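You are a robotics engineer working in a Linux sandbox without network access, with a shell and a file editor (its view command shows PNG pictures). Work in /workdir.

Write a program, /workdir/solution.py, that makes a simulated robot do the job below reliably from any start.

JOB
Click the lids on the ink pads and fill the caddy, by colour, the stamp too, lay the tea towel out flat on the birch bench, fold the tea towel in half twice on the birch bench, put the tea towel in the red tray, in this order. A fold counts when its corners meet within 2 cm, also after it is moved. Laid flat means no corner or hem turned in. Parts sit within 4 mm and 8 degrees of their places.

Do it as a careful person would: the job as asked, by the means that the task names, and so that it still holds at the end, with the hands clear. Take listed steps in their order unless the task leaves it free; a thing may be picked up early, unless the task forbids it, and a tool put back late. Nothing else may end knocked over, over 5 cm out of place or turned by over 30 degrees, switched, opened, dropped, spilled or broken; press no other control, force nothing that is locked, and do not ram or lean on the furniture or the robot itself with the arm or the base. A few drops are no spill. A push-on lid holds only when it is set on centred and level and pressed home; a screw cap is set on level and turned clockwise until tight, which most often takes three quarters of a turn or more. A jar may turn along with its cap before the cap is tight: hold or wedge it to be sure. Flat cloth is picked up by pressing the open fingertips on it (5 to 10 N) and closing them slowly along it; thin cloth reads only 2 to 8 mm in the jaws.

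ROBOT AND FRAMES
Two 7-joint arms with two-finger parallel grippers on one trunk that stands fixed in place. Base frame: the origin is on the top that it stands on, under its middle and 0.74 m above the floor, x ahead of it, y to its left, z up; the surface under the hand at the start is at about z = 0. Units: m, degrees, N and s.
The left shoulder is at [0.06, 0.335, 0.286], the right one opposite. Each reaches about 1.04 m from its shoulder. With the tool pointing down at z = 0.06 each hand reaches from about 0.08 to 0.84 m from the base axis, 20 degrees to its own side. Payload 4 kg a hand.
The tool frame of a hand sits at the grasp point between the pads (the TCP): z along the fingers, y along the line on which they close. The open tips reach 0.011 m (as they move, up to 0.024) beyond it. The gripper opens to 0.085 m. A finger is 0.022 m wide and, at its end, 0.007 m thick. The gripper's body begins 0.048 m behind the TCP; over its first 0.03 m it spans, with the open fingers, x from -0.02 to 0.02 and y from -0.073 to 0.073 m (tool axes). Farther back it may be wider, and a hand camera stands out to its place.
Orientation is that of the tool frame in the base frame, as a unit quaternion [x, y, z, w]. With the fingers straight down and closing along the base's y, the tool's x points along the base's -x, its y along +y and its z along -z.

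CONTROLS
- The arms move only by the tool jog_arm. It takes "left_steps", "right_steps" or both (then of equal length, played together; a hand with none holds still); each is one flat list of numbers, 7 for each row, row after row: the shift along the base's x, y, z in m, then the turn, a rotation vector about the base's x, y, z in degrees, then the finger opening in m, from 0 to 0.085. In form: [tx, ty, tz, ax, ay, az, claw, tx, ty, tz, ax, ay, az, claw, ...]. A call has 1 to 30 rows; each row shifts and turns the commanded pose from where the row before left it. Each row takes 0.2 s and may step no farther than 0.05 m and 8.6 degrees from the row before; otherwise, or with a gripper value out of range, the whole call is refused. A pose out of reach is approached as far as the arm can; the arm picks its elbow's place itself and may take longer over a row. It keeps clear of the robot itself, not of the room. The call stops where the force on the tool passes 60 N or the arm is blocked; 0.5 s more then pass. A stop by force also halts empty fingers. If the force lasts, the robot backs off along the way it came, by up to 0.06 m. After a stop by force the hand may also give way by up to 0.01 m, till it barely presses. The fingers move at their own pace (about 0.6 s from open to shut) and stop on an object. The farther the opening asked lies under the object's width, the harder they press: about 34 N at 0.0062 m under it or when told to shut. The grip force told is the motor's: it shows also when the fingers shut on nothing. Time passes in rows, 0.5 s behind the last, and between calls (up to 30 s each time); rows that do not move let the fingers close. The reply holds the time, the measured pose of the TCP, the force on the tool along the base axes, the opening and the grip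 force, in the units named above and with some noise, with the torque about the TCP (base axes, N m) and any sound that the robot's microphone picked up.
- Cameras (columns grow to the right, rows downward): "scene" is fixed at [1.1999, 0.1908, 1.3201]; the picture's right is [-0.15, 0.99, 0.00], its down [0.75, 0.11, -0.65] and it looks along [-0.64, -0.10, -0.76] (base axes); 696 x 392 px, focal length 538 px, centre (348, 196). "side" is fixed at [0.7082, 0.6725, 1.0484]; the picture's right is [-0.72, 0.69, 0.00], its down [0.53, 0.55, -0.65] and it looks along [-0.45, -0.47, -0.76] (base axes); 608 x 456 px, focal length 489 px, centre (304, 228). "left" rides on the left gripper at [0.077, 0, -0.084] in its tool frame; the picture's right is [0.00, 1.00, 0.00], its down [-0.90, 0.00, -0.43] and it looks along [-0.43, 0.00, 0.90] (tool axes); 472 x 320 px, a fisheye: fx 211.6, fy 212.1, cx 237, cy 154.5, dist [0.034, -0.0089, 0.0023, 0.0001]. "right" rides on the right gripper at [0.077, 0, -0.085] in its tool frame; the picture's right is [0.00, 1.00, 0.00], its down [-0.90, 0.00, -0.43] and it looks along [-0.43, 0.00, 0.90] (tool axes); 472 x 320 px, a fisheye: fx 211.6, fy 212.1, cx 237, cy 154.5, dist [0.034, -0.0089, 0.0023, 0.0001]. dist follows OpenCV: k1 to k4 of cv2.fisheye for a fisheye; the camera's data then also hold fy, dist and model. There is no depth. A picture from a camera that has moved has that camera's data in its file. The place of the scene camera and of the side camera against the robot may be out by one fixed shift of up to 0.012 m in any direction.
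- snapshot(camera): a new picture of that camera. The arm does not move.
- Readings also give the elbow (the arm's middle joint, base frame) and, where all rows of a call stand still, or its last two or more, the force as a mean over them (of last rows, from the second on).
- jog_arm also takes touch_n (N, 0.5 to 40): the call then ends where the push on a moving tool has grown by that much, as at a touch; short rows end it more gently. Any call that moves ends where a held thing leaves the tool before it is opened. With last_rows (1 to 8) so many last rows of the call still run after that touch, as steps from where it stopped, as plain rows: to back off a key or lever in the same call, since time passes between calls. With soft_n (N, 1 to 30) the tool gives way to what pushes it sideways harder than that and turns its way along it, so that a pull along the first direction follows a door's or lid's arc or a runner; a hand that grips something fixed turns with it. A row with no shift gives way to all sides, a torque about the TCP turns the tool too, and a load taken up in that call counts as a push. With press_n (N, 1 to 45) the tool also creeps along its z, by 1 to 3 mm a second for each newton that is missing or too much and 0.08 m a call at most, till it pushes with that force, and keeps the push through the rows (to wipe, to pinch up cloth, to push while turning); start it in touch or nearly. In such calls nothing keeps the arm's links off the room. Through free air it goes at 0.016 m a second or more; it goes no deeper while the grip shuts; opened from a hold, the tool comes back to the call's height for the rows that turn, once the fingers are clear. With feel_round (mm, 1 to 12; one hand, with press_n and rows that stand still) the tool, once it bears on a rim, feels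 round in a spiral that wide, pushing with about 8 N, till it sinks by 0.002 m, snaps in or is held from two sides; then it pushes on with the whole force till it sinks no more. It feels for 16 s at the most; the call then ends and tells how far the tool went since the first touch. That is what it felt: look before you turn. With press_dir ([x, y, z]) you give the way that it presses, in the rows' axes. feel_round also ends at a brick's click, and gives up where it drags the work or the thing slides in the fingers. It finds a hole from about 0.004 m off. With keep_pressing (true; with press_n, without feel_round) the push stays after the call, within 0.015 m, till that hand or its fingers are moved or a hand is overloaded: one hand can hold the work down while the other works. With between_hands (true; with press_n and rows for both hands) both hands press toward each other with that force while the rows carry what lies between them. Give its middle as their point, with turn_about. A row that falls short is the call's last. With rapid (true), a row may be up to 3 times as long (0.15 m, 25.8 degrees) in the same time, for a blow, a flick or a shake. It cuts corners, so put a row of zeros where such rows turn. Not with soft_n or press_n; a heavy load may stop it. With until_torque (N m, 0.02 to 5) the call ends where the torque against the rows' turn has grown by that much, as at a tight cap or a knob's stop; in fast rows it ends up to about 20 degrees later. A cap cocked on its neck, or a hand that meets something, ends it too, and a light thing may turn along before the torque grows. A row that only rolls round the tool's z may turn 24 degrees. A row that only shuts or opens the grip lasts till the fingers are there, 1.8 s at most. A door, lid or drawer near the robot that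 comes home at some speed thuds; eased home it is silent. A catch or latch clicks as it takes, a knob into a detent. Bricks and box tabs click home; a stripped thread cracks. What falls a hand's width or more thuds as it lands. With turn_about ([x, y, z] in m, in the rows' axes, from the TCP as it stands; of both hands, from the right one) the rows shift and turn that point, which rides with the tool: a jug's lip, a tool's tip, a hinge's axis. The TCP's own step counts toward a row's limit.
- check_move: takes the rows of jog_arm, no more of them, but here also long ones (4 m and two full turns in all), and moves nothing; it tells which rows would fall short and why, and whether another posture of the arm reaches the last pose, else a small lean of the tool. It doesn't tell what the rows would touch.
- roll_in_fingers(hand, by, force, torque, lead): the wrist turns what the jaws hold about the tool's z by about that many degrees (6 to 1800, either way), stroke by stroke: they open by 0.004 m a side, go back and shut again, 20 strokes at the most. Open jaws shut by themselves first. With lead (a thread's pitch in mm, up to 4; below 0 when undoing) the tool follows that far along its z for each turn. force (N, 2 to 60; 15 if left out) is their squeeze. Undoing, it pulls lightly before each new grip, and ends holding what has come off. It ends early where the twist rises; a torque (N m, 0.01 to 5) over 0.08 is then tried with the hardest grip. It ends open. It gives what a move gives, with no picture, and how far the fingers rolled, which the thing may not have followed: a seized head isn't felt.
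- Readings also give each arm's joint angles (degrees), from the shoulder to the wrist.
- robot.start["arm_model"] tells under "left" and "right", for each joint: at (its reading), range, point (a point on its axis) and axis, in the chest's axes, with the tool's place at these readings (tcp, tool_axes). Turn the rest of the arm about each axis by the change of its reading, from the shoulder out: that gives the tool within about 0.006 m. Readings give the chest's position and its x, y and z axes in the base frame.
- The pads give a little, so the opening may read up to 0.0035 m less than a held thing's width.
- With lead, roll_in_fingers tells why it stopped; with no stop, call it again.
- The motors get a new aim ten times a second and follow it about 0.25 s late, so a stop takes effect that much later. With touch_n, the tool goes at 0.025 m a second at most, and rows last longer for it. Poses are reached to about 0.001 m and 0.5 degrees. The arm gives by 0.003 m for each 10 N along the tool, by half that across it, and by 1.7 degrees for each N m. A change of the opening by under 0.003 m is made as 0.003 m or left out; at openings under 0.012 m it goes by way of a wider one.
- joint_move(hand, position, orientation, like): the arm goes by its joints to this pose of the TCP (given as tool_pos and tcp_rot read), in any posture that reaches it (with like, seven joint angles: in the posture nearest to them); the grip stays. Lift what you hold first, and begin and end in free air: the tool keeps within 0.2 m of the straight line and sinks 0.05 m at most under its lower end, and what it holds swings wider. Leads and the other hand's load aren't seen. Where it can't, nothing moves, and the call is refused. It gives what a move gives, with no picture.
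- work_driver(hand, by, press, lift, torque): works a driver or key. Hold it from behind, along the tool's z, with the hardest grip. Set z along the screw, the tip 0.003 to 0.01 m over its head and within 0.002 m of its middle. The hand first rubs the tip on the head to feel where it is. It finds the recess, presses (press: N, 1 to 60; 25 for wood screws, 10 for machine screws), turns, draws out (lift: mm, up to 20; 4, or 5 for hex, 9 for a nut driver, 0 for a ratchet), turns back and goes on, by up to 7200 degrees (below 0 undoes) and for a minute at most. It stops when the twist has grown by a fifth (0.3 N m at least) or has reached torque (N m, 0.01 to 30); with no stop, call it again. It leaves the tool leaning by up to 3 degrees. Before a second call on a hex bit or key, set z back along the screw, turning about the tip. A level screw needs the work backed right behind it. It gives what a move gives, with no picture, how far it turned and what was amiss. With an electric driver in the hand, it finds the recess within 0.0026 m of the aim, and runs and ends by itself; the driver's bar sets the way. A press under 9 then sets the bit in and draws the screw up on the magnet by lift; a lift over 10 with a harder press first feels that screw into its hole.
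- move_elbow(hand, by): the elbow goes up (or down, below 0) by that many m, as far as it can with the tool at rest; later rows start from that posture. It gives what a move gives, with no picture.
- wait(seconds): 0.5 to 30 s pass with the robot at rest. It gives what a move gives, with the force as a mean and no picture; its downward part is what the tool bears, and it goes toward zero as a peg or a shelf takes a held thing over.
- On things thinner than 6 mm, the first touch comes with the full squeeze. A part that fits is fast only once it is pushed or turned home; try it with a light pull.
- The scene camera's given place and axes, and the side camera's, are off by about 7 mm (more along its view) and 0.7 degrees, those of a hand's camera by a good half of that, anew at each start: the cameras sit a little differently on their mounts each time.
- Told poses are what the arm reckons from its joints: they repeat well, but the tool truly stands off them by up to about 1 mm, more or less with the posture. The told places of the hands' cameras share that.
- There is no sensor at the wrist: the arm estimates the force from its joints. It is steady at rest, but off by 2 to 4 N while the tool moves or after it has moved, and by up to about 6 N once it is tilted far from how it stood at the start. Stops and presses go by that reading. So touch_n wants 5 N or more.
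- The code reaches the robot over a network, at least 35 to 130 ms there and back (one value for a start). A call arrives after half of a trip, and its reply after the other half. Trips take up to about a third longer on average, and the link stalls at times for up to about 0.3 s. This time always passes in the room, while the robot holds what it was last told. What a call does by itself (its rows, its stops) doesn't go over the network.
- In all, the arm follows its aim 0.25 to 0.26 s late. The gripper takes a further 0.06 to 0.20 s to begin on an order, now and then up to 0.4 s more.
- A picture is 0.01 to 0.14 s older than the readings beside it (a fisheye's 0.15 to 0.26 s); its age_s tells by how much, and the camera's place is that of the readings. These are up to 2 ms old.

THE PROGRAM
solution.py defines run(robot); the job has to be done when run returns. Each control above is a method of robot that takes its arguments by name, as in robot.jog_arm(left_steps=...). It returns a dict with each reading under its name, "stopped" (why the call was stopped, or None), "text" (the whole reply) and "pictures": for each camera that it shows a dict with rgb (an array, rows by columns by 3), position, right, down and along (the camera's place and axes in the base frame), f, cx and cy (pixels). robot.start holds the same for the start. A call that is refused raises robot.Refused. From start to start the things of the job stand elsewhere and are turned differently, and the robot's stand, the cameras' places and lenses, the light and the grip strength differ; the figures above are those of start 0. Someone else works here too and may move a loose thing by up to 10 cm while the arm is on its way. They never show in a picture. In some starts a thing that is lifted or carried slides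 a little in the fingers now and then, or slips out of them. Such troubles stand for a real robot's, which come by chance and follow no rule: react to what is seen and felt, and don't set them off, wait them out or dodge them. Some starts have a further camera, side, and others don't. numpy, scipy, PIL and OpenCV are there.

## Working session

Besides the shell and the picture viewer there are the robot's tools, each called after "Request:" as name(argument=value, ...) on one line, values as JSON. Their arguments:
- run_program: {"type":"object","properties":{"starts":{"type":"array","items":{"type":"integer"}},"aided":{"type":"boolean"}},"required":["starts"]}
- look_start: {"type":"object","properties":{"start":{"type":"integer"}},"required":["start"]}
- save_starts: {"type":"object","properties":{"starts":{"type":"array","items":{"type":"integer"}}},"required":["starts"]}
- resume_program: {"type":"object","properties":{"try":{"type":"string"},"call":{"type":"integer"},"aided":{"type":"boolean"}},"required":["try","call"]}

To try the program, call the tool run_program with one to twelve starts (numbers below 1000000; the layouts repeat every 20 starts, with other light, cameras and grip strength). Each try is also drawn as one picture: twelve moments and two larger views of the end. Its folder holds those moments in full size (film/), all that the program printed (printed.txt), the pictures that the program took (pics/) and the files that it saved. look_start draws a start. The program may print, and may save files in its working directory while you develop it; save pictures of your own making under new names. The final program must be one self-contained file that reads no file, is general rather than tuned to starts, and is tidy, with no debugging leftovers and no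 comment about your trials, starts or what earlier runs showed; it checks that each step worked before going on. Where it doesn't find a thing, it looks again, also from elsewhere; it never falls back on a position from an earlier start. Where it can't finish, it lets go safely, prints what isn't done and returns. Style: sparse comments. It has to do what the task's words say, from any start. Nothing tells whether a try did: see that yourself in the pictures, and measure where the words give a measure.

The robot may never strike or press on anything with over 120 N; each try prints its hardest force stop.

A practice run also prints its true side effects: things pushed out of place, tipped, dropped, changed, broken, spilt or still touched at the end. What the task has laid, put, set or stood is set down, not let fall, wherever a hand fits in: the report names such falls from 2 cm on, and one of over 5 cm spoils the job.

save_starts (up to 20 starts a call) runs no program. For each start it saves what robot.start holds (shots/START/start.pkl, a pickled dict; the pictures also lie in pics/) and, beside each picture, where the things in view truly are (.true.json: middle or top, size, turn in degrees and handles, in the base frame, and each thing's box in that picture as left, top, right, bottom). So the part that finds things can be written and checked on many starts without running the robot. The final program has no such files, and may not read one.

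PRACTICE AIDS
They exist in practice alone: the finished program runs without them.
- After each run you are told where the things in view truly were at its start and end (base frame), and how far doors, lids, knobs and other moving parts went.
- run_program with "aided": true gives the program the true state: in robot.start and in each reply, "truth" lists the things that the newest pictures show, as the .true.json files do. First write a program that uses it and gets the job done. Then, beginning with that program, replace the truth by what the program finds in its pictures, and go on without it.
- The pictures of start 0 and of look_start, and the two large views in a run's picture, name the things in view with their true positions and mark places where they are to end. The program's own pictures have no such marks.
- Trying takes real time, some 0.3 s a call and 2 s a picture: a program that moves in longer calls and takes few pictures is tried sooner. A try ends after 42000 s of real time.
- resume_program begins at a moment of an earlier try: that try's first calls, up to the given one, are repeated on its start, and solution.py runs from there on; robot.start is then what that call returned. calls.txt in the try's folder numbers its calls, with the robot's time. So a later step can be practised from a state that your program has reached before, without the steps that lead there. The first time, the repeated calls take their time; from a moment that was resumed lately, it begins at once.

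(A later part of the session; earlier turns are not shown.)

View /workdir/tmp/a.png

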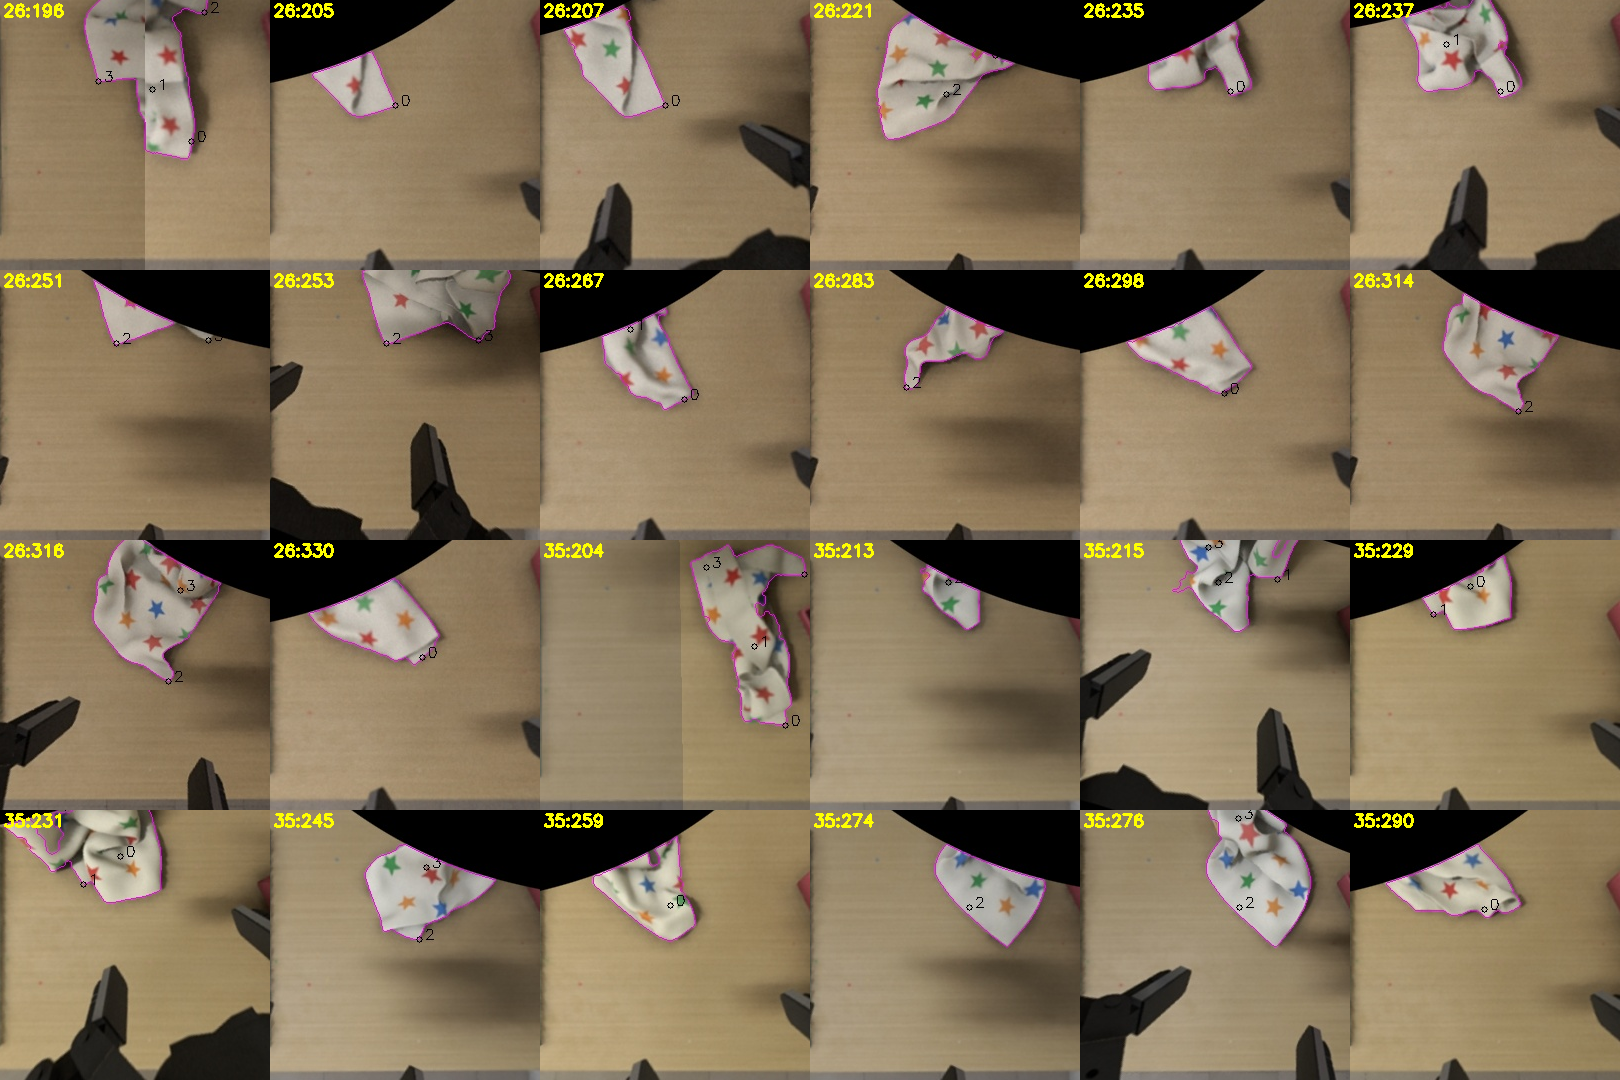

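```bash
cd /workdir && wc -l src/*.py && cat src/a_core.py
```

```text
  322 src/a_core.py
  256 src/b_sight.py
  112 src/c_bench.py
  318 src/d_ink.py
  105 src/e_cloth.py
  382 src/f_towel.py
   25 src/g_run.py
 1520 total
"""Caps the ink pads, fills the caddy, then spreads, folds and trays the tea towel."""
import contextlib
import itertools

import cv2
import numpy as np
from scipy import ndimage, optimize
from scipy.spatial.transform import Rotation as Rot

HANDS = ("left", "right")
SIDE = {"left": 1.0, "right": -1.0}
OTHER = {"left": "right", "right": "left"}
OPEN = 0.085
UP = np.array([0.0, 0.0, 1.0])
SHOULDER = {h: np.array([0.06, 0.335 * SIDE[h], 0.286]) for h in HANDS}
WRIST = 0.31                # from the wrist's centre to the TCP
ARM_SPAN = (0.262, 0.72)    # from the shoulder to the wrist's centre
UPPER_ARM, FOREARM = 0.42, 0.314
WRIST_BEND = 112
TIP = 0.0235                # from the TCP to the shut fingertips
LENS = np.array([0.077, 0.0, -0.085])


class Trouble(Exception):
    """A step did not work."""


# ---------------------------------------------------------------- geometry

def norm(v):
    return float(np.linalg.norm(v))


def unit(v):
    return np.asarray(v, float) / max(norm(v), 1e-9)


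def at(xy, z):
    return np.array([xy[0], xy[1], z], float)


def heading(deg):
    return np.array([np.cos(np.radians(deg)), np.sin(np.radians(deg))])


def bearing(v):
    return float(np.degrees(np.arctan2(v[1], v[0])))


def wrap(deg, period=360.0):
    return (deg + period / 2) % period - period / 2


def down(yaw=0.0, lean=0.0):
    """Fingers down; a positive lean swings the tips toward the camera's side."""
    return Rot.from_euler("ZY", [yaw, 180.0 + lean], degrees=True)


def turned(rotvec):
    return Rot.from_rotvec(rotvec, degrees=True)


def finger_reach(gap):
    return float(np.interp(gap, [0.02, 0.037, 0.055, 0.065, 0.085], [TIP, 0.0225, 0.0194, 0.0172, 0.0106]))


def arm_vector(hand, position, rotation):
    return position - rotation.apply(UP * WRIST) - SHOULDER[hand]


def yaw_and_tilt(rotation):
    back = -rotation.apply(UP)
    tilt = unit(np.cross(UP, back)) * np.degrees(np.arccos(np.clip(back[2], -1, 1)))
    return bearing(-(turned(-tilt) * rotation).apply([1, 0, 0])), tilt


def wrist_roll(hand, position, rotation):
    """How far the last joint is from the middle of its range."""
    return wrap(yaw_and_tilt(rotation)[0] - bearing(arm_vector(hand, position, rotation)) - SIDE[hand] * 167)


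def overreach(hand, position, rotation):
    """1 if the wrist is too far from the shoulder or bent too much, -1 if too near or almost straight, else 0."""
    arm = arm_vector(hand, position, rotation)
    span, out = norm(arm), unit(arm)
    if not ARM_SPAN[0] < span < ARM_SPAN[1]:
        return np.sign(span - 0.5)
    up, along = unit(UP - out * out[2]), (UPPER_ARM ** 2 - FOREARM ** 2 + span ** 2) / (2 * span)
    forearm = unit(arm - out * along - up * np.sqrt(UPPER_ARM ** 2 - along ** 2))
    if forearm @ rotation.apply(UP) < np.cos(np.radians(WRIST_BEND)):
        return 1
    return -int(np.cross(forearm, rotation.apply(UP)) @ np.cross(up, out) < 0.2)


def reachable(hand, position, rotation):
    return not overreach(hand, position, rotation) and abs(wrist_roll(hand, position, rotation)) < 160


def eased(hand, position, rotation):
    """The pose, tilted about the fingertips as far as the arm needs to reach it."""
    tip = position + rotation.apply(UP * TIP)
    for _ in range(60):
        way = overreach(hand, position, rotation)
        if not way:
            break
        rotation = turned(way * unit(np.cross(rotation.apply(UP), arm_vector(hand, position, rotation)))) * rotation
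        position = tip - rotation.apply(UP * TIP)
    return position, rotation


def tip_pose(xy, height, rotation):
    return at(xy, height) - rotation.apply(UP * TIP), rotation


def lens_pose(xy, height, rotation):
    return at(xy, height) - rotation.apply(LENS), rotation


class View:
    """A picture with its camera model."""

    def __init__(self, pic, mount=np.zeros(6)):
        self.rgb = np.asarray(pic["rgb"], np.float32)
        self.told = np.array([pic[k] for k in ("position", "right", "down", "along")], float)
        self.f = np.array([pic["f"], pic.get("fy", pic["f"])], float)
        self.c = np.array([pic["cx"], pic["cy"]], float) - 0.5
        self.fisheye = pic.get("model") == "fisheye"
        self.dist = np.array(pic["dist"], float)[:4] if self.fisheye else np.zeros(4)
        self.clear = np.ones(self.rgb.shape[:2], bool)
        self.remount(mount)

    def remount(self, mount):
        self.pos = self.told[0] + mount[:3] @ self.told[1:]
        self.axes = Rot.from_rotvec(mount[3:]).as_matrix() @ self.told[1:]

    def _bend(self, t):
        k, s = self.dist, t * t
        return t * (1 + s * (k[0] + s * (k[1] + s * (k[2] + s * k[3]))))

    def project(self, points):
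        q = (np.asarray(points, float) - self.pos) @ self.axes.T
        if not self.fisheye:
            return q[..., :2] / np.maximum(q[..., 2:], 1e-3) * self.f + self.c
        r = np.maximum(np.hypot(q[..., 0], q[..., 1]), 1e-9)
        scale = self._bend(np.arctan2(r, q[..., 2])) / r
        return q[..., :2] * scale[..., None] * self.f + self.c

    def rays(self, pixels):
        m = (np.asarray(pixels, float) - self.c) / self.f
        r = np.maximum(np.linalg.norm(m, axis=-1, keepdims=True), 1e-9)
        t = r if self.fisheye else np.arctan(r)
        for _ in range(6 if self.fisheye else 0):
            t = t * r / self._bend(t)
        return np.concatenate([m / r * np.sin(t), np.cos(t)], -1) @ self.axes

    def on_plane(self, pixels, z):
        d = self.rays(pixels)
        return self.pos + d * (z - self.pos[2]) / np.minimum(d[..., 2:], -1e-3)

    def hide_robot(self, hand, readings):
        """Mask the rim of the lens, this hand's fingers, the trunk and the arms."""
        rays = self.rays(np.dstack(np.indices(self.clear.shape)[::-1]))
        hidden = (rays @ self.axes[2] < 0.48).astype(np.uint8)
        balls = [(UP * z, 0.06) for z in np.arange(0.0, 0.5, 0.05)]
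        for h in HANDS:
            tcp, rot = np.array(readings[h + "_tool_pos"]), Rot.from_quat(readings[h + "_tcp_rot"])
            gap = readings[h + "_finger_gap"]
            y, z = gap / 2, finger_reach(gap)
            frames = [(0.011, y, y + 0.008, z), (0.012, y, y + 0.016, z - 0.034),
                      (0.016, y - 0.002, y + 0.031, z - 0.042), (0.021, 0.005, 0.075, -0.075), (0.021, 0.005, 0.075, -0.11)]
            blocks = [[(i * x, s * w, d) for x, *ys, d in pair for w in ys for i in (-1, 1)]
                      for pair in zip(frames, frames[1:]) for s in (-1, 1)]
            blocks.append(list(itertools.product((-0.036, 0.036), (-0.04, 0.04), (-0.066, -0.11))))
            for block in blocks:
                corners = tcp + rot.apply(block)
                if h == hand or np.all((corners - self.pos) @ self.axes[2] > 0):
                    cv2.fillConvexPoly(hidden, cv2.convexHull(np.int32(self.project(corners) + 0.5)), 1)
            balls += [(at(SHOULDER[h], z), 0.08) for z in np.arange(0.0, 0.35, 0.05)]
            if h != hand:
                wrist, elbow = tcp - rot.apply(UP * WRIST), np.array(readings[h + "_elbow"])
                balls += [(tcp - rot.apply(UP * d), 0.03 + 0.2 * d) for d in np.linspace(0.09, WRIST, 7)]
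                balls += [(tcp + rot.apply(LENS - UP * 0.015), 0.04)]
                balls += [(p, 0.085) for p in np.linspace(wrist, elbow, 8)]
        for centre, radius in balls:
            distance = max(norm(centre - self.pos), radius * 1.05)
            hidden[rays @ unit(centre - self.pos) > np.sqrt(1 - (radius / distance) ** 2)] = 1
        self.clear = cv2.dilate(hidden, np.ones((7, 7))) == 0


# ---------------------------------------------------------------- the robot

class Arms:
    """Absolute moves and pictures on top of the robot's relative rows."""

    def __init__(self, robot):
        self.robot = robot
        self.now = dict(robot.start)
        self.aim = {h: (self.pos(h), self.rot(h)) for h in HANDS}
        self.snaps = 0
        self.mount = {h: np.zeros(6) for h in HANDS}
        self.claw = {h: 0.0 if self.now[h + "_grasp_force"] > 5 else min(OPEN, self.gap(h)) for h in HANDS}

    def pos(self, hand):
        return np.array(self.now[hand + "_tool_pos"], float)

    def rot(self, hand):
        return Rot.from_quat(self.now[hand + "_tcp_rot"])

    def gap(self, hand):
        return float(self.now[hand + "_finger_gap"])

    def force(self, hand):
        return np.array(self.now[hand + "_ft_force"], float)

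    def call(self, name, **args):
        try:
            reply = getattr(self.robot, name)(**args)
        except self.robot.Refused as refusal:
            raise Trouble(f"the robot refused {name}: {refusal}") from refusal
        self.now.update(reply)
        self.snaps += sum("heard" in line and "snap" in line for line in reply["text"].splitlines())
        return reply

    def look(self, hand):
        view = View(self.call("snapshot", camera=hand)["pictures"][hand], self.mount[hand])
        view.hide_robot(hand, self.now)
        return view

    def wait(self, seconds):
        return self.call("wait", seconds=seconds)

    def rows(self, rows, **options):
        count = len(next(iter(rows.values())))
        for i in range(0, count, 30):
            steps = {h + "_steps": [float(x) for x in np.ravel(r[i:i + 30])] for h, r in rows.items()}
            reply = self.call("jog_arm", **steps, **options)
            for h, r in rows.items():
                self._track(h, r[i:i + 30], bool(reply["stopped"]) or "press_n" in options)
            if reply["stopped"]:
                break
        return reply

    def _track(self, hand, rows, lost):
        """Follow the commanded pose, which the next rows start from."""
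        p, r = self.aim[hand]
        for row in rows:
            p, r = p + row[:3], Rot.from_rotvec(row[3:6], degrees=True) * r
        miss, turn = self.pos(hand) - p, (self.rot(hand) * r.inv()).as_rotvec()
        resting = norm(rows[-1][:3]) < 0.006 and norm(rows[-1][3:6]) < 1.5
        trust = float(lost or norm(self.force(hand)) < 7 and (resting or norm(miss) > 0.005))
        self.aim[hand] = (p + trust * miss, Rot.from_rotvec(trust * turn) * r)

    def follow(self, paths, speed=0.22, spin=40.0, settle=0, **options):
        """paths: hand -> list of (position, rotation or None); the hands pass them together."""
        rows = {h: [] for h in paths}
        last = {h: self.aim[h] for h in paths}
        for poses in zip(*paths.values()):
            legs = {}
            for h, (p, r) in zip(paths, poses):
                r = last[h][1] if r is None else r
                legs[h] = np.r_[p - last[h][0], (r * last[h][1].inv()).as_rotvec(degrees=True)]
                last[h] = (np.asarray(p, float), r)
            seconds = max(max(norm(d[:3]) / speed, norm(d[3:]) / spin) for d in legs.values())
            n = max(1, int(np.ceil(seconds / 0.2)))
            for h, d in legs.items():
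                rows[h] += [np.r_[d / n, self.claw[h]]] * n
        return self.rows({h: r + [np.r_[np.zeros(6), self.claw[h]]] * settle for h, r in rows.items()}, **options)

    def go(self, paths, **options):
        """Like follow, but within the arms' reach and turning the way round that the wrists allow."""
        fine = {}
        for h, poses in paths.items():
            fine[h], (p0, r0) = [], self.aim[h]
            roll = -SIDE[h] * self.now[h + "_joint angles"][6]
            roll += wrap(wrist_roll(h, p0, r0) - roll)
            for p1, r1 in poses:
                p1, r1 = eased(h, np.asarray(p1, float), r0 if r1 is None else r1)
                (yaw0, tilt0), (yaw1, tilt1) = yaw_and_tilt(r0), yaw_and_tilt(r1)
                swing = wrist_roll(h, p1, r1) - roll
                swing += wrap(yaw1 - yaw0 - swing)
                fine[h] += [eased(h, p0 + (p1 - p0) * s, turned(tilt0 + (tilt1 - tilt0) * s) * down(yaw0 + swing * s))
                            for s in (1 / 3, 2 / 3, 1.0)]
                p0, r0, roll = p1, r1, wrist_roll(h, p1, r1)
        reply = self.follow(fine, **options)
        for h in paths:
            self.raise_elbow(h)
            self.unwind(h)
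        return reply

    def unwind(self, hand):
        """With the upper arm upright, joints 1 and 3 drift against each other; undo that while the hand is free."""
        like = list(self.now[hand + "_joint angles"])
        if abs(like[2]) > (55 if abs(like[1]) < 15 else 95) and self.gap(hand) > 0.08 and self.pos(hand)[2] > 0.18:
            like[:3] = wrap(like[0] - like[2]), like[1] * np.cos(np.radians(like[2])), 0
            with contextlib.suppress(Trouble):
                self.call("joint_move", hand=hand, position=self.pos(hand).tolist(),
                          orientation=self.rot(hand).as_quat().tolist(), like=[float(a) for a in like])
                self.aim[hand] = self.pos(hand), self.rot(hand)

    def raise_elbow(self, hand):
        """Turns of the wrist swing the elbow aside, toward the other arm too; put it back on top."""
        arm = unit(arm_vector(hand, self.pos(hand), self.rot(hand)))
        inward, elbow = SIDE[hand] * unit(np.cross(arm, UP)), self.now[hand + "_elbow"] - SHOULDER[hand]
        aside, above = elbow @ inward, elbow @ unit(UP - arm * arm[2])
        if aside > 0.07 or aside < -0.2:
            with contextlib.suppress(Trouble):
                self.call("move_elbow", hand=hand, by=float(np.clip(np.hypot(aside, above) - above, 0.02, 0.3)))

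    def move(self, hand, position, rotation=None, **options):
        return self.follow({hand: [(np.asarray(position, float), rotation)]}, **options)

    def shift(self, hand, delta, **options):
        return self.move(hand, self.aim[hand][0] + delta, **options)

    def grip(self, hands, opening, steps=1, hold=0, **options):
        rows = {}
        for h in [hands] if isinstance(hands, str) else hands:
            ramp = np.linspace(min(OPEN, max(self.gap(h), 0.0)), opening, steps + 1)[1:]
            rows[h] = [np.r_[np.zeros(6), g] for g in list(ramp) + [opening] * hold]
            self.claw[h] = opening
        return self.rows(rows, **options)
```

```bash
cd /workdir && cat src/f_towel.py
```

```text
# ---------------------------------------------------------------- handling the towel

OVERHANG = 0.031
SLANT = 50                  # of the fingers against the towel's length, in a grip by the faces
BITE = 0.024


def abreast(hand, span, yaw, lean, turn, xy, height, pitch, curl=0.0):
    """The pose of one of two hands that mirror each other; curl stands the left one up, away from the wall."""
    curl *= hand == "left"
    rotation = turned(UP * (turn + curl)) * turned([0, pitch - curl / 4, 0]) * down(SIDE[hand] * yaw, lean - curl)
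    return tip_pose(xy + heading(turn + 90) * SIDE[hand] * span / 2, height, rotation)


class TowelJob:
    def __init__(self, arms, bench):
        if bench.edge is None or bench.tray is None:
            raise Trouble("the bench's edge or the red tray is not in sight")
        self.arms, self.bench = arms, bench
        self.holding = set()
        self.tried = []

    def spot(self, back, aside=0.0):
        """So far from the bench's front edge and from the middle of the bare lane."""
        low, high = self.bench.lane()
        spare = max((high - low - TOWEL[1]) / 2 - 0.03, 0.0)
        return np.array([self.bench.edge - 0.01 - back, np.clip(0.0, (low + high) / 2 - spare, (low + high) / 2 + spare) + aside])

    # Looking

    def see(self, stations, z=0.003):
        self.arms.go({h: [pose] for h, pose in stations.items()}, settle=1)
        return Cloth(self.bench, {h: self.arms.look(h) for h in stations}, z)

    def overview(self, centre, height=0.38, z=0.003):
        for hand in HANDS:
            self.arms.claw[hand] = OPEN
        return self.see({h: lens_pose(centre + [0, SIDE[h] * 0.1], height, down(SIDE[h] * 90, 12)) for h in HANDS}, z)

    def survey(self):
        """Take the bench's edge and the tray's place anew, from close by."""
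        arms, bench = self.arms, self.bench
        arms.claw = dict.fromkeys(HANDS, OPEN)
        arms.go({h: [lens_pose(self.spot(0.06, SIDE[h] * 0.12), 0.3, down(SIDE[h] * 20, 20))] for h in HANDS}, settle=1)
        bench.sharpen_edge([arms.look(h) for h in HANDS])
        for height in (0.36, 0.44, 0.52):
            if bench.see_tray("left", self.view_of_tray(height)):
                return
        raise Trouble("the red tray is not in sight")

    def view_of_tray(self, height):
        self.arms.go({"left": [lens_pose(self.bench.tray.centre - [0, 0.03], height, down(90, 32))], "right": [self.aside("right")]}, settle=1)
        return self.arms.look("left")

    def cloth_in_tray(self):
        """The outline of what covers the tray's floor, or None."""
        tray = self.bench.tray
        plan = Plan(self.view_of_tray(0.36), tray.centre, 0.2, 0.01, 0.0015)
        red = paints(plan.rgb, self.bench.wood["left"])["tray"]
        return plan.largest(closed(opened(~red & plan.clear & (tray.depth(plan.xy) > 0.0), 3), 12), 0.006)

    def aside(self, hand):
        return tip_pose(self.spot(0.13, SIDE[hand] * 0.38), 0.22, down(SIDE[hand] * 45))

    # Handling

    def carry(self, paths, **options):
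        """Move, and notice if the cloth has left a hand."""
        reply = self.arms.go(paths, **options)
        lost = {h for h in self.holding if self.arms.gap(h) < 0.0007}
        self.holding -= lost
        if lost:
            raise Trouble("the tea towel is not in the fingers")
        goals = {h: p + (self.arms.rot(h) if r is None else r).apply(UP * TIP) for h, (*_, (p, r)) in paths.items()}
        if "touch_n" not in options and (reply["stopped"] or any(norm(self.tips(h) - goals[h]) > 0.025 for h in paths)):
            raise Trouble("a hand did not get to its place")

    def sweep(self, stops, span, yaw, lean=0.0, turn=0.0, **options):
        self.carry({h: [abreast(h, span, yaw, lean, turn, *stop) for stop in stops] for h in HANDS}, **options)

    def pinch(self, grips, top=0.006):
        """grips: hand -> spot, rotation, opening."""
        arms = self.arms
        for hand, (_, _, opening) in grips.items():
            arms.claw[hand] = opening
        for height, speed in ((top + 0.065, 0.22), (top, 0.08)):
            self.carry({h: [tip_pose(spot, height, rotation)] for h, (spot, rotation, _) in grips.items()}, speed=speed)
        arms.rows({h: [np.r_[np.zeros(6), arms.claw[h]]] * 5 + [np.zeros(7)] * 2 for h in grips}, press_n=7)
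        arms.claw.update(dict.fromkeys(grips, 0.0))
        if any(arms.now[h + "_grasp_force"] < 15 for h in grips):
            arms.wait(0.5)
        self.holding |= set(grips)
        self.carry({h: [(arms.aim[h][0] + UP * 0.03, None)] for h in grips})

    def pinch_tips(self, cloth, tips, depth):
        grips = {}
        for hand, tip in tips.items():
            spot, inward, opening = cloth.straddle(tip, depth)
            way = -1 if abs(wrist_roll(hand, at(spot, TIP), down(bearing(-inward)))) < 155 else 1
            grips[hand] = spot, down(bearing(way * inward)), opening
        self.pinch(grips)

    def release(self, hands, opening=0.04, away=(0.0, 0.0)):
        self.arms.grip(hands, opening)
        self.holding -= set(hands)
        self.arms.follow({h: [(self.arms.aim[h][0] + at(away, z), None) for z in (0.02, 0.07)] for h in hands}, speed=0.12)

    def tips(self, hand):
        return self.arms.pos(hand) + self.arms.rot(hand).apply(UP * TIP)

    def span(self):
        return norm(self.tips("left") - self.tips("right"))

    def stretch(self, most):
        """Draw the hands apart till the cloth between them is taut."""
        step = unit(self.tips("left") - self.tips("right")) * (most - self.span()) / 2
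        self.carry({h: [(self.arms.aim[h][0] + SIDE[h] * step, None)] for h in HANDS}, touch_n=5, speed=0.025)
        return self.span()

    def put_down(self):
        """Get both hands up and free, with the towel on the bench."""
        arms, hands = self.arms, sorted(self.holding)
        arms.go({h: [(arms.aim[h][0] + UP * max(0.0, 0.14 - self.tips(h)[2]), None)] for h in HANDS}, speed=0.12)
        if hands:
            half = np.clip(self.span() / 2, 0.055, 0.09) * (len(hands) - 1)
            arms.go({h: [tip_pose(self.spot(0.22, SIDE[h] * half), z, down(SIDE[h] * 90, 40)) if h in hands else self.aside(h)
                         for z in (0.4, 0.05)] for h in HANDS}, speed=0.18)
            self.release(hands)

    # Spreading

    def take_from_tray(self):
        line = self.cloth_in_tray()
        if line is None:
            raise Trouble("the tea towel is not in sight")
        self.pinch({"left": ((3 * line.mean(0) + self.bench.tray.centre) / 4, down(90), 0.05)}, 0.02)
        self.carry({"left": [tip_pose(self.spot(0.17, 0.17), 0.42, down(120))]})
        return "left"

    def take_heap(self):
        try:
            cloth = self.overview(self.spot(0.23, 0.02))
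        except Trouble:
            return self.take_from_tray()

        def merit(tip):
            room = [-Box(corners).depth(tip) for corners, top in self.bench.obstacles() if top > 0.01]
            room += [norm(tip - SHOULDER[h][:2]) - 0.2 for h in HANDS] + [norm(tip - p) for p in self.tried[-2:]]
            room = min(*room, self.bench.edge + 0.01 - tip[0], tip[0] - 0.08, 0.04)
            return 3 * room + 0.1 * norm(tip - cloth.points.mean(0)) - np.sqrt(len(cloth.near(tip, 0.07)) * cloth.cell)

        tip = max((cloth.tip(heading(angle)) for angle in range(0, 360, 20)), key=merit)
        self.tried.append(tip)
        hand = "left" if tip[1] > 0.04 else "right"
        if norm(tip - SHOULDER[hand][:2]) < 0.29:
            hand = OTHER[hand]
        self.arms.go({OTHER[hand]: [self.aside(OTHER[hand])]})
        self.pinch_tips(cloth, {hand: tip}, 0.022)
        return hand

    def take_lowest(self, holder):
        """Let the towel hang, trail its lowest tip on the bench and pinch that with the other hand."""
        taker, side = OTHER[holder], SIDE[holder]
        path = [tip_pose(self.spot(back, side * y), z, down(side * 150)) for back, y, z in (
            (0.2, 0.0, 0.42), (0.03, -0.08, 0.55), (0.24, 0.02, 0.46), (0.36, 0.075, 0.33), (0.415, 0.1, 0.16))]
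        self.arms.claw[taker] = OPEN
        self.carry({holder: path[:2], taker: [self.aside(taker)] * 2})
        self.carry({holder: path[2:]}, speed=0.2)
        cloth, tip = None, self.spot(0.14, -side * 0.04)
        for height in (0.3, 0.26, 0.26):
            above, tip = tip, self.spot(0.24, -side * 0.02)
            with contextlib.suppress(Trouble):
                cloth = self.see({taker: lens_pose(above, height, down(-side * 25, 18))})
                tip = cloth.tip(heading(-side * 25))
                if cloth.shows(tip) and norm(tip - above) < 0.09:
                    return self.pinch_tips(cloth, {taker: tip}, 0.019)
        raise Trouble("the tea towel's lowest tip does not show")

    def take_diagonal(self):
        """Hand over hand, till the hands hold opposite corners."""
        for turn in range(9):
            try:
                holder = next(iter(self.holding), None) or self.take_heap()
                taker = OTHER[holder]
                self.take_lowest(holder)
                span = min(self.span(), 0.4)
                self.sweep([(self.spot(0.2), 0.22, 0)], span, 90, turn=SIDE[holder] * 35)
                self.sweep([(self.spot(0.15, 0.03), 0.3, 0)], span, 90)
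                if self.stretch(0.525) > 0.51 - 0.004 * turn:
                    return
                self.carry({h: [tip_pose(self.spot(back, SIDE[h] * y), z, down(SIDE[h] * 120))]
                            for h, back, y, z in ((taker, 0.17, 0.04, 0.36), (holder, 0.25, 0.16, 0.2))})
                self.release([holder], 0.06, [0, SIDE[holder] * 0.04])
            except Trouble as trouble:
                print(f"Trying again: {trouble}.")
                if len(self.holding) > 1 or turn % 2:
                    self.put_down()
        raise Trouble("two opposite corners of the tea towel were not found")

    def take_short_hem(self):
        """Trail the two hanging corners; the one that sticks out most ends the short hem of the nearer hand."""
        span = self.span() - 0.012
        self.sweep([(self.spot(0.3, 0.02), 0.29, 0)], span, 90)
        self.sweep([(self.spot(0.12, 0.01), 0.2, 10), (self.spot(0.0), 0.08, 20)], span, 90, 30, settle=1)
        tip = Cloth(self.bench, {h: self.arms.look(h) for h in HANDS}).tip(heading(180))
        kept, free = sorted(HANDS, key=lambda h: norm(self.tips(h)[:2] - tip))
        self.carry({free: [tip_pose(self.spot(0.02, SIDE[free] * 0.21), 0.055, down(SIDE[free] * 90))],
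                    kept: [tip_pose(self.tips(kept)[:2] - [0.01, 0], 0.06, down(SIDE[kept] * 90))]})
        self.release([free], 0.06)
        for depth in (0.016, 0.022):
            self.arms.claw[free] = OPEN
            cloth = self.see({free: lens_pose(tip, 0.27, down(SIDE[free] * 170, 15))})
            tip = cloth.tip(heading(180), tip)
            with contextlib.suppress(Trouble):
                return self.pinch_tips(cloth, {free: tip}, depth)
        raise Trouble("the tea towel's next corner is not in the fingers")

    def hang(self, yaw):
        self.sweep([(self.spot(0.17), 0.22, 0), (self.spot(0.13), 0.44, 0)], 0.24, yaw)
        span = self.stretch(TOWEL[1] + 0.005)
        if not -0.1 < span - TOWEL[1] < 0.0:
            raise Trouble("the hands do not hold a short hem")
        return span - 0.006

    def lay_out(self):
        """Held by a short hem: let it hang and draw it in over the bench's edge."""
        self.sweep([(self.spot(back), z, pitch) for back, z, pitch in (
            (-0.045, 0.43, -20), (-0.045, 0.31, -10), (0.255, 0.06, 0), (0.425, 0.016, 15))], self.hang(135), 135)
        self.release(HANDS)
        return self.overview(self.spot(0.235))

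    def lay_back(self):
        """Held by the far hem: trail the near one, so that its corners open."""
        self.sweep([(self.spot(back), z, 0) for back, z in (
            (0.28, 0.45), (0.08, 0.37), (-0.03, 0.25), (0.08, 0.12), (0.04, 0.03))], self.hang(60), 60)
        self.release(HANDS)
        return self.overview(self.spot(0.235))

    def take_hem(self, cloth, way):
        tips = {h: cloth.tip(unit([way, SIDE[h]] @ cloth.box.axes)) for h in HANDS}
        if abs(norm(tips["left"] - tips["right"]) - TOWEL[1]) > 0.04:
            raise Trouble("the tea towel does not lie flat")
        self.pinch_tips(cloth, tips, 0.016)

    def spread(self):
        self.take_diagonal()
        self.take_short_hem()
        for again in range(3):
            cloth = self.lay_out()
            with contextlib.suppress(Trouble):
                sides, missing = cloth.shape()
                if cloth.area > 0.95 * TOWEL.prod() and missing < 0.009 and np.abs(sides - np.repeat(TOWEL, 2)).max() < 0.014 + 0.004 * again:
                    return
            self.take_hem(cloth, 1)
            self.take_hem(self.lay_back(), -1)
        raise Trouble("the tea towel does not lie flat")

    # Folding

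    def check_fold(self, cloth, size):
        """Layers that miss each other make the outline too large or notch its corners."""
        sides, missing = cloth.shape()
        excess = sides - np.repeat(size, 2)
        if excess.max() > 0.011 or excess.min() < -0.02 or missing > 0.011 or cloth.area < 0.92 * size.prod():
            raise Trouble("the corners of the tea towel do not meet")
        return cloth

    def fold_once(self, cloth):
        """Lift it by the middles of the short hems, so that the halves hang together, and lay it on its side."""
        corners = np.array([cloth.corner(q)[0] for q in QUADRANTS])
        near, far = corners[2:].mean(0), corners[:2].mean(0)
        self.pinch({"left": (cloth.inside(near, far, 0.014), down(bearing(near - far)), 0.045),
                    "right": (cloth.inside(far, near, 0.014), down(bearing(far - near)), 0.045)})
        span, drop = self.span(), TOWEL[1] / 2
        self.carry({h: [(self.arms.aim[h][0] + UP * drop, None)] for h in HANDS}, speed=0.15)
        self.sweep([(self.spot(0.235, y), z, 0) for y, z in (
            (0.16, drop), (0.11, drop - 0.035), (0.04, drop - 0.055), (-0.04, 0.4 * drop), (-0.1, 0.012))], span, 90, turn=90, speed=0.13)
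        self.release(HANDS, 0.025, [0, -0.035])
        return self.check_fold(self.overview(self.spot(0.235)), TOWEL / [1, 2])

    def slide_out(self, cloth):
        """Press on the far end and slide it a little over the bench's edge; tells the y of its corners."""
        arms = self.arms
        left, right = (cloth.corner(q)[0] for q in QUADRANTS[:2])
        middle, width, turn = (left + right) / 2, norm(left - right), bearing(left - right) - 90
        arms.claw = dict.fromkeys(HANDS, 0.0)
        self.sweep([(middle - heading(turn) * 0.04, z, 0) for z in (0.06, 0.012)], width - 0.036, 270, -12, turn)
        goals = {h: np.array([self.bench.edge + OVERHANG - 0.04, middle[1] + SIDE[h] * (width / 2 - 0.018)]) for h in HANDS}
        arms.rows({h: [np.zeros(7)] * 4 + [np.r_[(goals[h] - self.tips(h)[:2]) / 14, np.zeros(5)]] * 14 for h in HANDS}, press_n=5)
        log([(goals[h], self.tips(h)) for h in HANDS])
        self.carry({h: [(arms.aim[h][0] + UP * 0.06, None)] for h in HANDS})
        return {h: middle[1] + SIDE[h] * width / 2 for h in HANDS}

    def take_far_end(self, cloth, layers):
        """Clamp both far corners by their faces; tells the span and how much cloth lies beyond the fingertips."""
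        arms, sides = self.arms, self.slide_out(cloth)

        def pose(hand, x, y, z, gap=OPEN):
            rotation = turned([0, 52, 0]) * down(SIDE[hand] * 90, SLANT)
            lower_tip = rotation.apply([0, -SIDE[hand] * gap / 2, finger_reach(gap)])
            return np.array([self.bench.edge + x, sides[hand] + SIDE[hand] * (y - BITE), z]) - lower_tip, rotation

        arms.claw = dict.fromkeys(HANDS, OPEN)
        self.carry({h: [pose(h, 0.028, 0.05, 0.05)] for h in HANDS})
        self.carry({h: [pose(h, 0.025, 0.05, -0.036), pose(h, 0.013, 0.04, -0.036)] for h in HANDS}, speed=0.1)
        for out in (0.013, 0.016, 0.02):
            self.carry({h: [pose(h, out, 0, -0.036)] for h in HANDS}, speed=0.08, settle=1)
            if not arms.follow({h: [pose(h, out, 0, 0.007)] for h in HANDS}, touch_n=8, speed=0.025)["stopped"]:
                break
        else:
            self.carry({h: [pose(h, 0.06, 0.05, z) for z in (-0.036, 0.1)] for h in HANDS}, speed=0.1)
            raise Trouble("the fingers do not get past the bench's edge")
        wrist(arms, 'open'); towel(arms, 'open')
        gaps = np.linspace(OPEN, 0, 8)
        ways = {h: np.diff([pose(h, out, 0, 0.007, gap)[0] for gap in [*gaps, 0, 0, 0]], axis=0) for h in HANDS}
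        arms.rows({h: [np.r_[step, 0, 0, 0, gap] for step, gap in zip(ways[h], [*gaps, 0, 0])] for h in HANDS})
        arms.claw = dict.fromkeys(HANDS, 0.0)
        self.holding = set(HANDS)
        log([(arms.gap(h), self.tips(h), arms.force(h)) for h in HANDS])
        if not all(layers * 0.0007 < arms.gap(h) < 0.014 for h in HANDS):
            self.slip_off()
            raise Trouble("not all layers of the tea towel are in the fingers")
        return self.span(), OVERHANG - out

    def slip_off(self):
        """Draw the fingers out of a grip by the faces."""
        arms = self.arms
        arms.grip(HANDS, max(map(arms.gap, HANDS)) + 0.012)
        self.holding = set()
        arms.go({h: [(arms.aim[h][0] - arms.rot(h).apply(UP * back) + UP * z, None) for back, z in ((0.037, 0.0), (0.05, 0.04))]
                 for h in HANDS}, speed=0.08)

    def fold_again(self, cloth):
        """Hang it by the far end, draw the lower half in over the edge and bring the held end back onto the other."""
        span, free = self.take_far_end(cloth, 2)
        self.sweep([(self.spot(0.05), 0.22, 30)], span, 90, SLANT)
        for allowance in (0.0, 0.002, 0.004):
            self.sweep([(self.spot(back), z, 0) for back, z in ((0.14, 0.45), (-0.045, 0.45), (-0.045, 0.31), (0.335, 0.27), (0.32, 0.2), (0.275, 0.13))],
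                       span, 90, SLANT - 5, speed=0.18, settle=1)
            lower = Cloth(self.bench, {h: self.arms.look(h) for h in HANDS}, 0.004, self.tips("left")[0] + 0.02)
            (left, notch), (right, _) = map(lower.corner, QUADRANTS[:2])
            log('  LOWER', left, right, norm(left - right), notch)
            if abs(norm(left - right) - TOWEL[1] / 2) < 0.006 + allowance and notch < 0.006 + allowance and left[0] < self.bench.edge - 0.015:
                break
        else:
            raise Trouble("the layers of the tea towel have shifted")
        turn = bearing(left - right) - 90
        goal = (left + right) / 2 - heading(turn) * (free + 0.003)
        self.sweep([(goal - heading(turn) * 0.03, 0.07, 35), (goal, 0.026, 45)], span, 90, SLANT, turn, speed=0.08)
        self.slip_off()
        return self.check_fold(self.overview(goal - [0.07, 0], 0.28, 0.006), TOWEL / 2)

    def put_in_tray(self, cloth):
        tray, length = self.bench.tray, TOWEL[0] / 2
        (span, _), turn = self.take_far_end(cloth, 4), 0.85 * bearing(tray.axes[0])
        start = (self.tips("left") + self.tips("right"))[:2] / 2
        self.sweep([(start - [0.05, 0], 0.14, 30), (start - [0.14, 0], length + 0.06, 0)], span, 90, SLANT, speed=0.15)
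        self.sweep([(tray.centre + heading(turn) * x, *rest) for x, *rest in (
            (-0.11, length + 0.06, 0, 10), (-0.115, length + 0.005, 0, 10), (-0.05, 0.8 * length, 15, 12),
            (0.035, 0.5 * length, 35, 25), (0.072, 0.06, 40, 35))], span, 90, SLANT - 5, turn, speed=0.15)
        wrist(self.arms, 'tray'); towel(self.arms, 'tray')
        self.slip_off()
        line = self.cloth_in_tray()
        log('TRAY', line is not None and (Box(line).half * 2000, cv2.contourArea(np.float32(line)) / TOWEL.prod(), tray.depth(line).min()))
        if line is None or np.abs(2 * np.sort(Box(line).half)[::-1] - TOWEL / 2).max() > 0.018 or tray.depth(line).min() < 0.002:
            raise Trouble("the tea towel does not lie folded in the tray")

    # The job

    def run(self):
        for _ in range(6):
            try:
                self.spread()
                self.survey()
                self.put_in_tray(self.fold_again(self.fold_once(self.overview(self.spot(0.235)))))
                return
            except Trouble as trouble:
                print(f"Starting on the tea towel again: {trouble}.")
                self.put_down()
        raise Trouble("the tea towel would not stay folded")
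```

```bash
cd /workdir && cat src/e_cloth.py src/g_run.py
```

```text
# ---------------------------------------------------------------- seeing the towel

TOWEL = np.array([0.43, 0.335])


def across(v):
    return np.array([-v[1], v[0]])


def cloth_in(plan, wood, bare):
    """Light tints the wood gradually, while the cloth begins with a sharp step to a cooler colour."""
    a, b = np.moveaxis(chroma(plan.rgb) - wood, -1, 0)
    warmth = cv2.medianBlur(np.float32(b + a / 2), 3)
    stars = opened((np.abs(a + 0.04) > 0.26) & bare, 2)
    plain = bare & ~grown(stars, 4)
    high, low = cv2.dilate(np.where(plain, warmth, -1), disc(5)), cv2.erode(np.where(plain, warmth, 1), disc(5))
    step, share = plain & (high - low > 0.11), (warmth - low) / np.maximum(high - low, 0.01)
    cool = opened(step & (share < 0.45) & (low < -0.08) | plain & (warmth < -0.19), 1) | stars
    warm = step & (share > 0.65) & (warmth > -0.13) | ~grown(cool, 30)
    relief = np.uint8(np.where(bare, np.clip(100 + 300 * warmth, 0, 170), 255))
    labels = cv2.watershed(np.dstack([relief] * 3), np.int32(np.select([~bare, cool, warm], [3, 1, 2])))
    return (labels == 1) | (labels < 0) & (share < 0.5) & bare


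class Cloth:
    """The towel as it shows against the bare bench; views: hand -> View."""

    def __init__(self, bench, views, z=0.003, from_x=0.0):
        masks, ranges = [], []
        for hand, view in views.items():
            plan = Plan(view, (bench.edge - 0.26, 0.0), (0.27, 0.4), z, 0.0015)
            on_top = plan.xy[..., 0] < bench.edge - 0.007
            bare = np.uint8(plan.clear & on_top & (plan.xy[..., 0] > from_x))
            for corners, top in bench.obstacles():
                hull = np.r_[corners, view.pos[:2] + (corners - view.pos[:2]) * (view.pos[2] - z) / (view.pos[2] - top)]
                cv2.fillConvexPoly(bare, cv2.convexHull(np.int32((hull - plan.origin)[:, ::-1] / plan.step)), 0)
            masks.append(cloth_in(plan, bench.wood[hand], bare > 0))
            ranges.append(np.linalg.norm(plan.xy - view.pos[:2], axis=-1) + (bare == 0))
        hidden = (np.min(ranges, axis=0) >= 1) & on_top
        mask = opened(closed(np.choose(np.argmin(ranges, axis=0), masks), 2), 1)
        self.line = plan.largest(mask, 0.002)
        if self.line is None:
            raise Trouble("the tea towel is not in sight")
        cells = np.int32(np.round((self.line - plan.origin) / plan.step))
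        self.mask = cv2.fillPoly(np.zeros(mask.shape, np.uint8), [cells[:, ::-1]], 1) > 0
        self.hem = self.line[~grown(hidden, 2)[tuple(cells.T)]]
        self.points, self.cell = plan.xy[self.mask], plan.step ** 2
        self.area = len(self.points) * self.cell
        self.box = Box(self.line)

    def near(self, xy, radius):
        return self.points[np.linalg.norm(self.points - xy, axis=1) < radius]

    def tip(self, outward, around=None):
        """The point farthest that way."""
        line = self.line
        if around is not None:
            distance = np.linalg.norm(line - around, axis=1)
            line = line[distance < distance.min() + 0.04]
        reach = line @ outward
        tip = line[reach > reach.max() - 0.003].mean(0)
        return tip + outward * (reach.max() - tip @ outward)

    def shows(self, xy):
        """Is this a true end of the cloth, rather than the end of the view?"""
        return bool(np.any(np.linalg.norm(self.hem - xy, axis=1) < 0.004))

    def corner(self, quadrant):
        """Where the hems beside that corner would meet, and how much cloth is missing there."""
        axes = self.box.axes * np.array(quadrant)[:, None]
        outward = unit(axes.sum(0))
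        own = (self.hem - self.tip(outward)) @ axes.T
        lines = []
        for k in (0, 1):
            side = own[(own[:, k] > -0.11) & (own[:, k] < -0.02) & (own[:, 1 - k] > np.maximum(own[:, k], -0.04))]
            if len(side) < 12:
                raise Trouble("a corner of the tea towel is hidden")
            dx, dy, x, y = cv2.fitLine(np.float32(side * 1000), cv2.DIST_HUBER, 1.5, 0.01, 0.01).ravel()
            lines.append((-dy, dx, (dx * y - dy * x) / 1000))
        lines = np.array(lines)
        meeting = np.linalg.lstsq(lines[:, :2], lines[:, 2], rcond=None)[0] @ axes
        missing = float(meeting @ outward)
        return self.tip(outward) + meeting * (missing > 0), missing

    def shape(self):
        """The lengths of the left, right, far and near sides, and what is missing at the worst corner."""
        corners, missing = zip(*map(self.corner, QUADRANTS))
        return np.array([norm(corners[i] - corners[k]) for i, k in ((0, 3), (1, 2), (0, 1), (3, 2))]), max(missing)

    def inside(self, edge, toward, depth):
        """The point so far in from the outline, on the line from edge to toward."""
        inward = unit(toward - edge)
        nearest = self.line[np.argmin(np.linalg.norm(self.line - edge, axis=1))]
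        return edge + inward * ((nearest - edge) @ inward + depth)

    def straddle(self, tip, depth, inward=None):
        """A pinch across a tip with both fingers on the bench: its spot, the way into the cloth, its opening."""
        near = self.near(tip, 0.06) - tip
        inward = unit(near.mean(0)) if inward is None else inward
        along, aside = near @ inward, near @ across(inward)
        band = aside[along < along.min() + depth + 0.011]
        spot = tip + inward * (along.min() + depth) + across(inward) * (band.min() + band.max()) / 2
        return spot, inward, float(np.clip(np.ptp(band) + 0.012, 0.045, OPEN))


# ---------------------------------------------------------------- the whole job

def run(robot):
    arms, job = Arms(robot), None
    undone = "the caddy is not filled and the tea towel is not spread, folded or in the tray"
    try:
        bench = Bench(arms)
        ink = job = InkJob(arms, bench)
        ink.calibrate()
        ink.find_wells()
        ink.run()
        undone = "the tea towel is not folded in the tray"
        job = TowelJob(arms, bench)
        job.run()
        undone, job = "the caddy is no longer full", ink
        bench.park(OTHER[ink.hand])
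        ink.run()
        print("The caddy is filled and the tea towel lies folded in the tray.")
    except Exception as trouble:
        print(f"Not done: {undone} ({trouble}).")
        if job is not None:
            with contextlib.suppress(Trouble):
                job.put_down()
```

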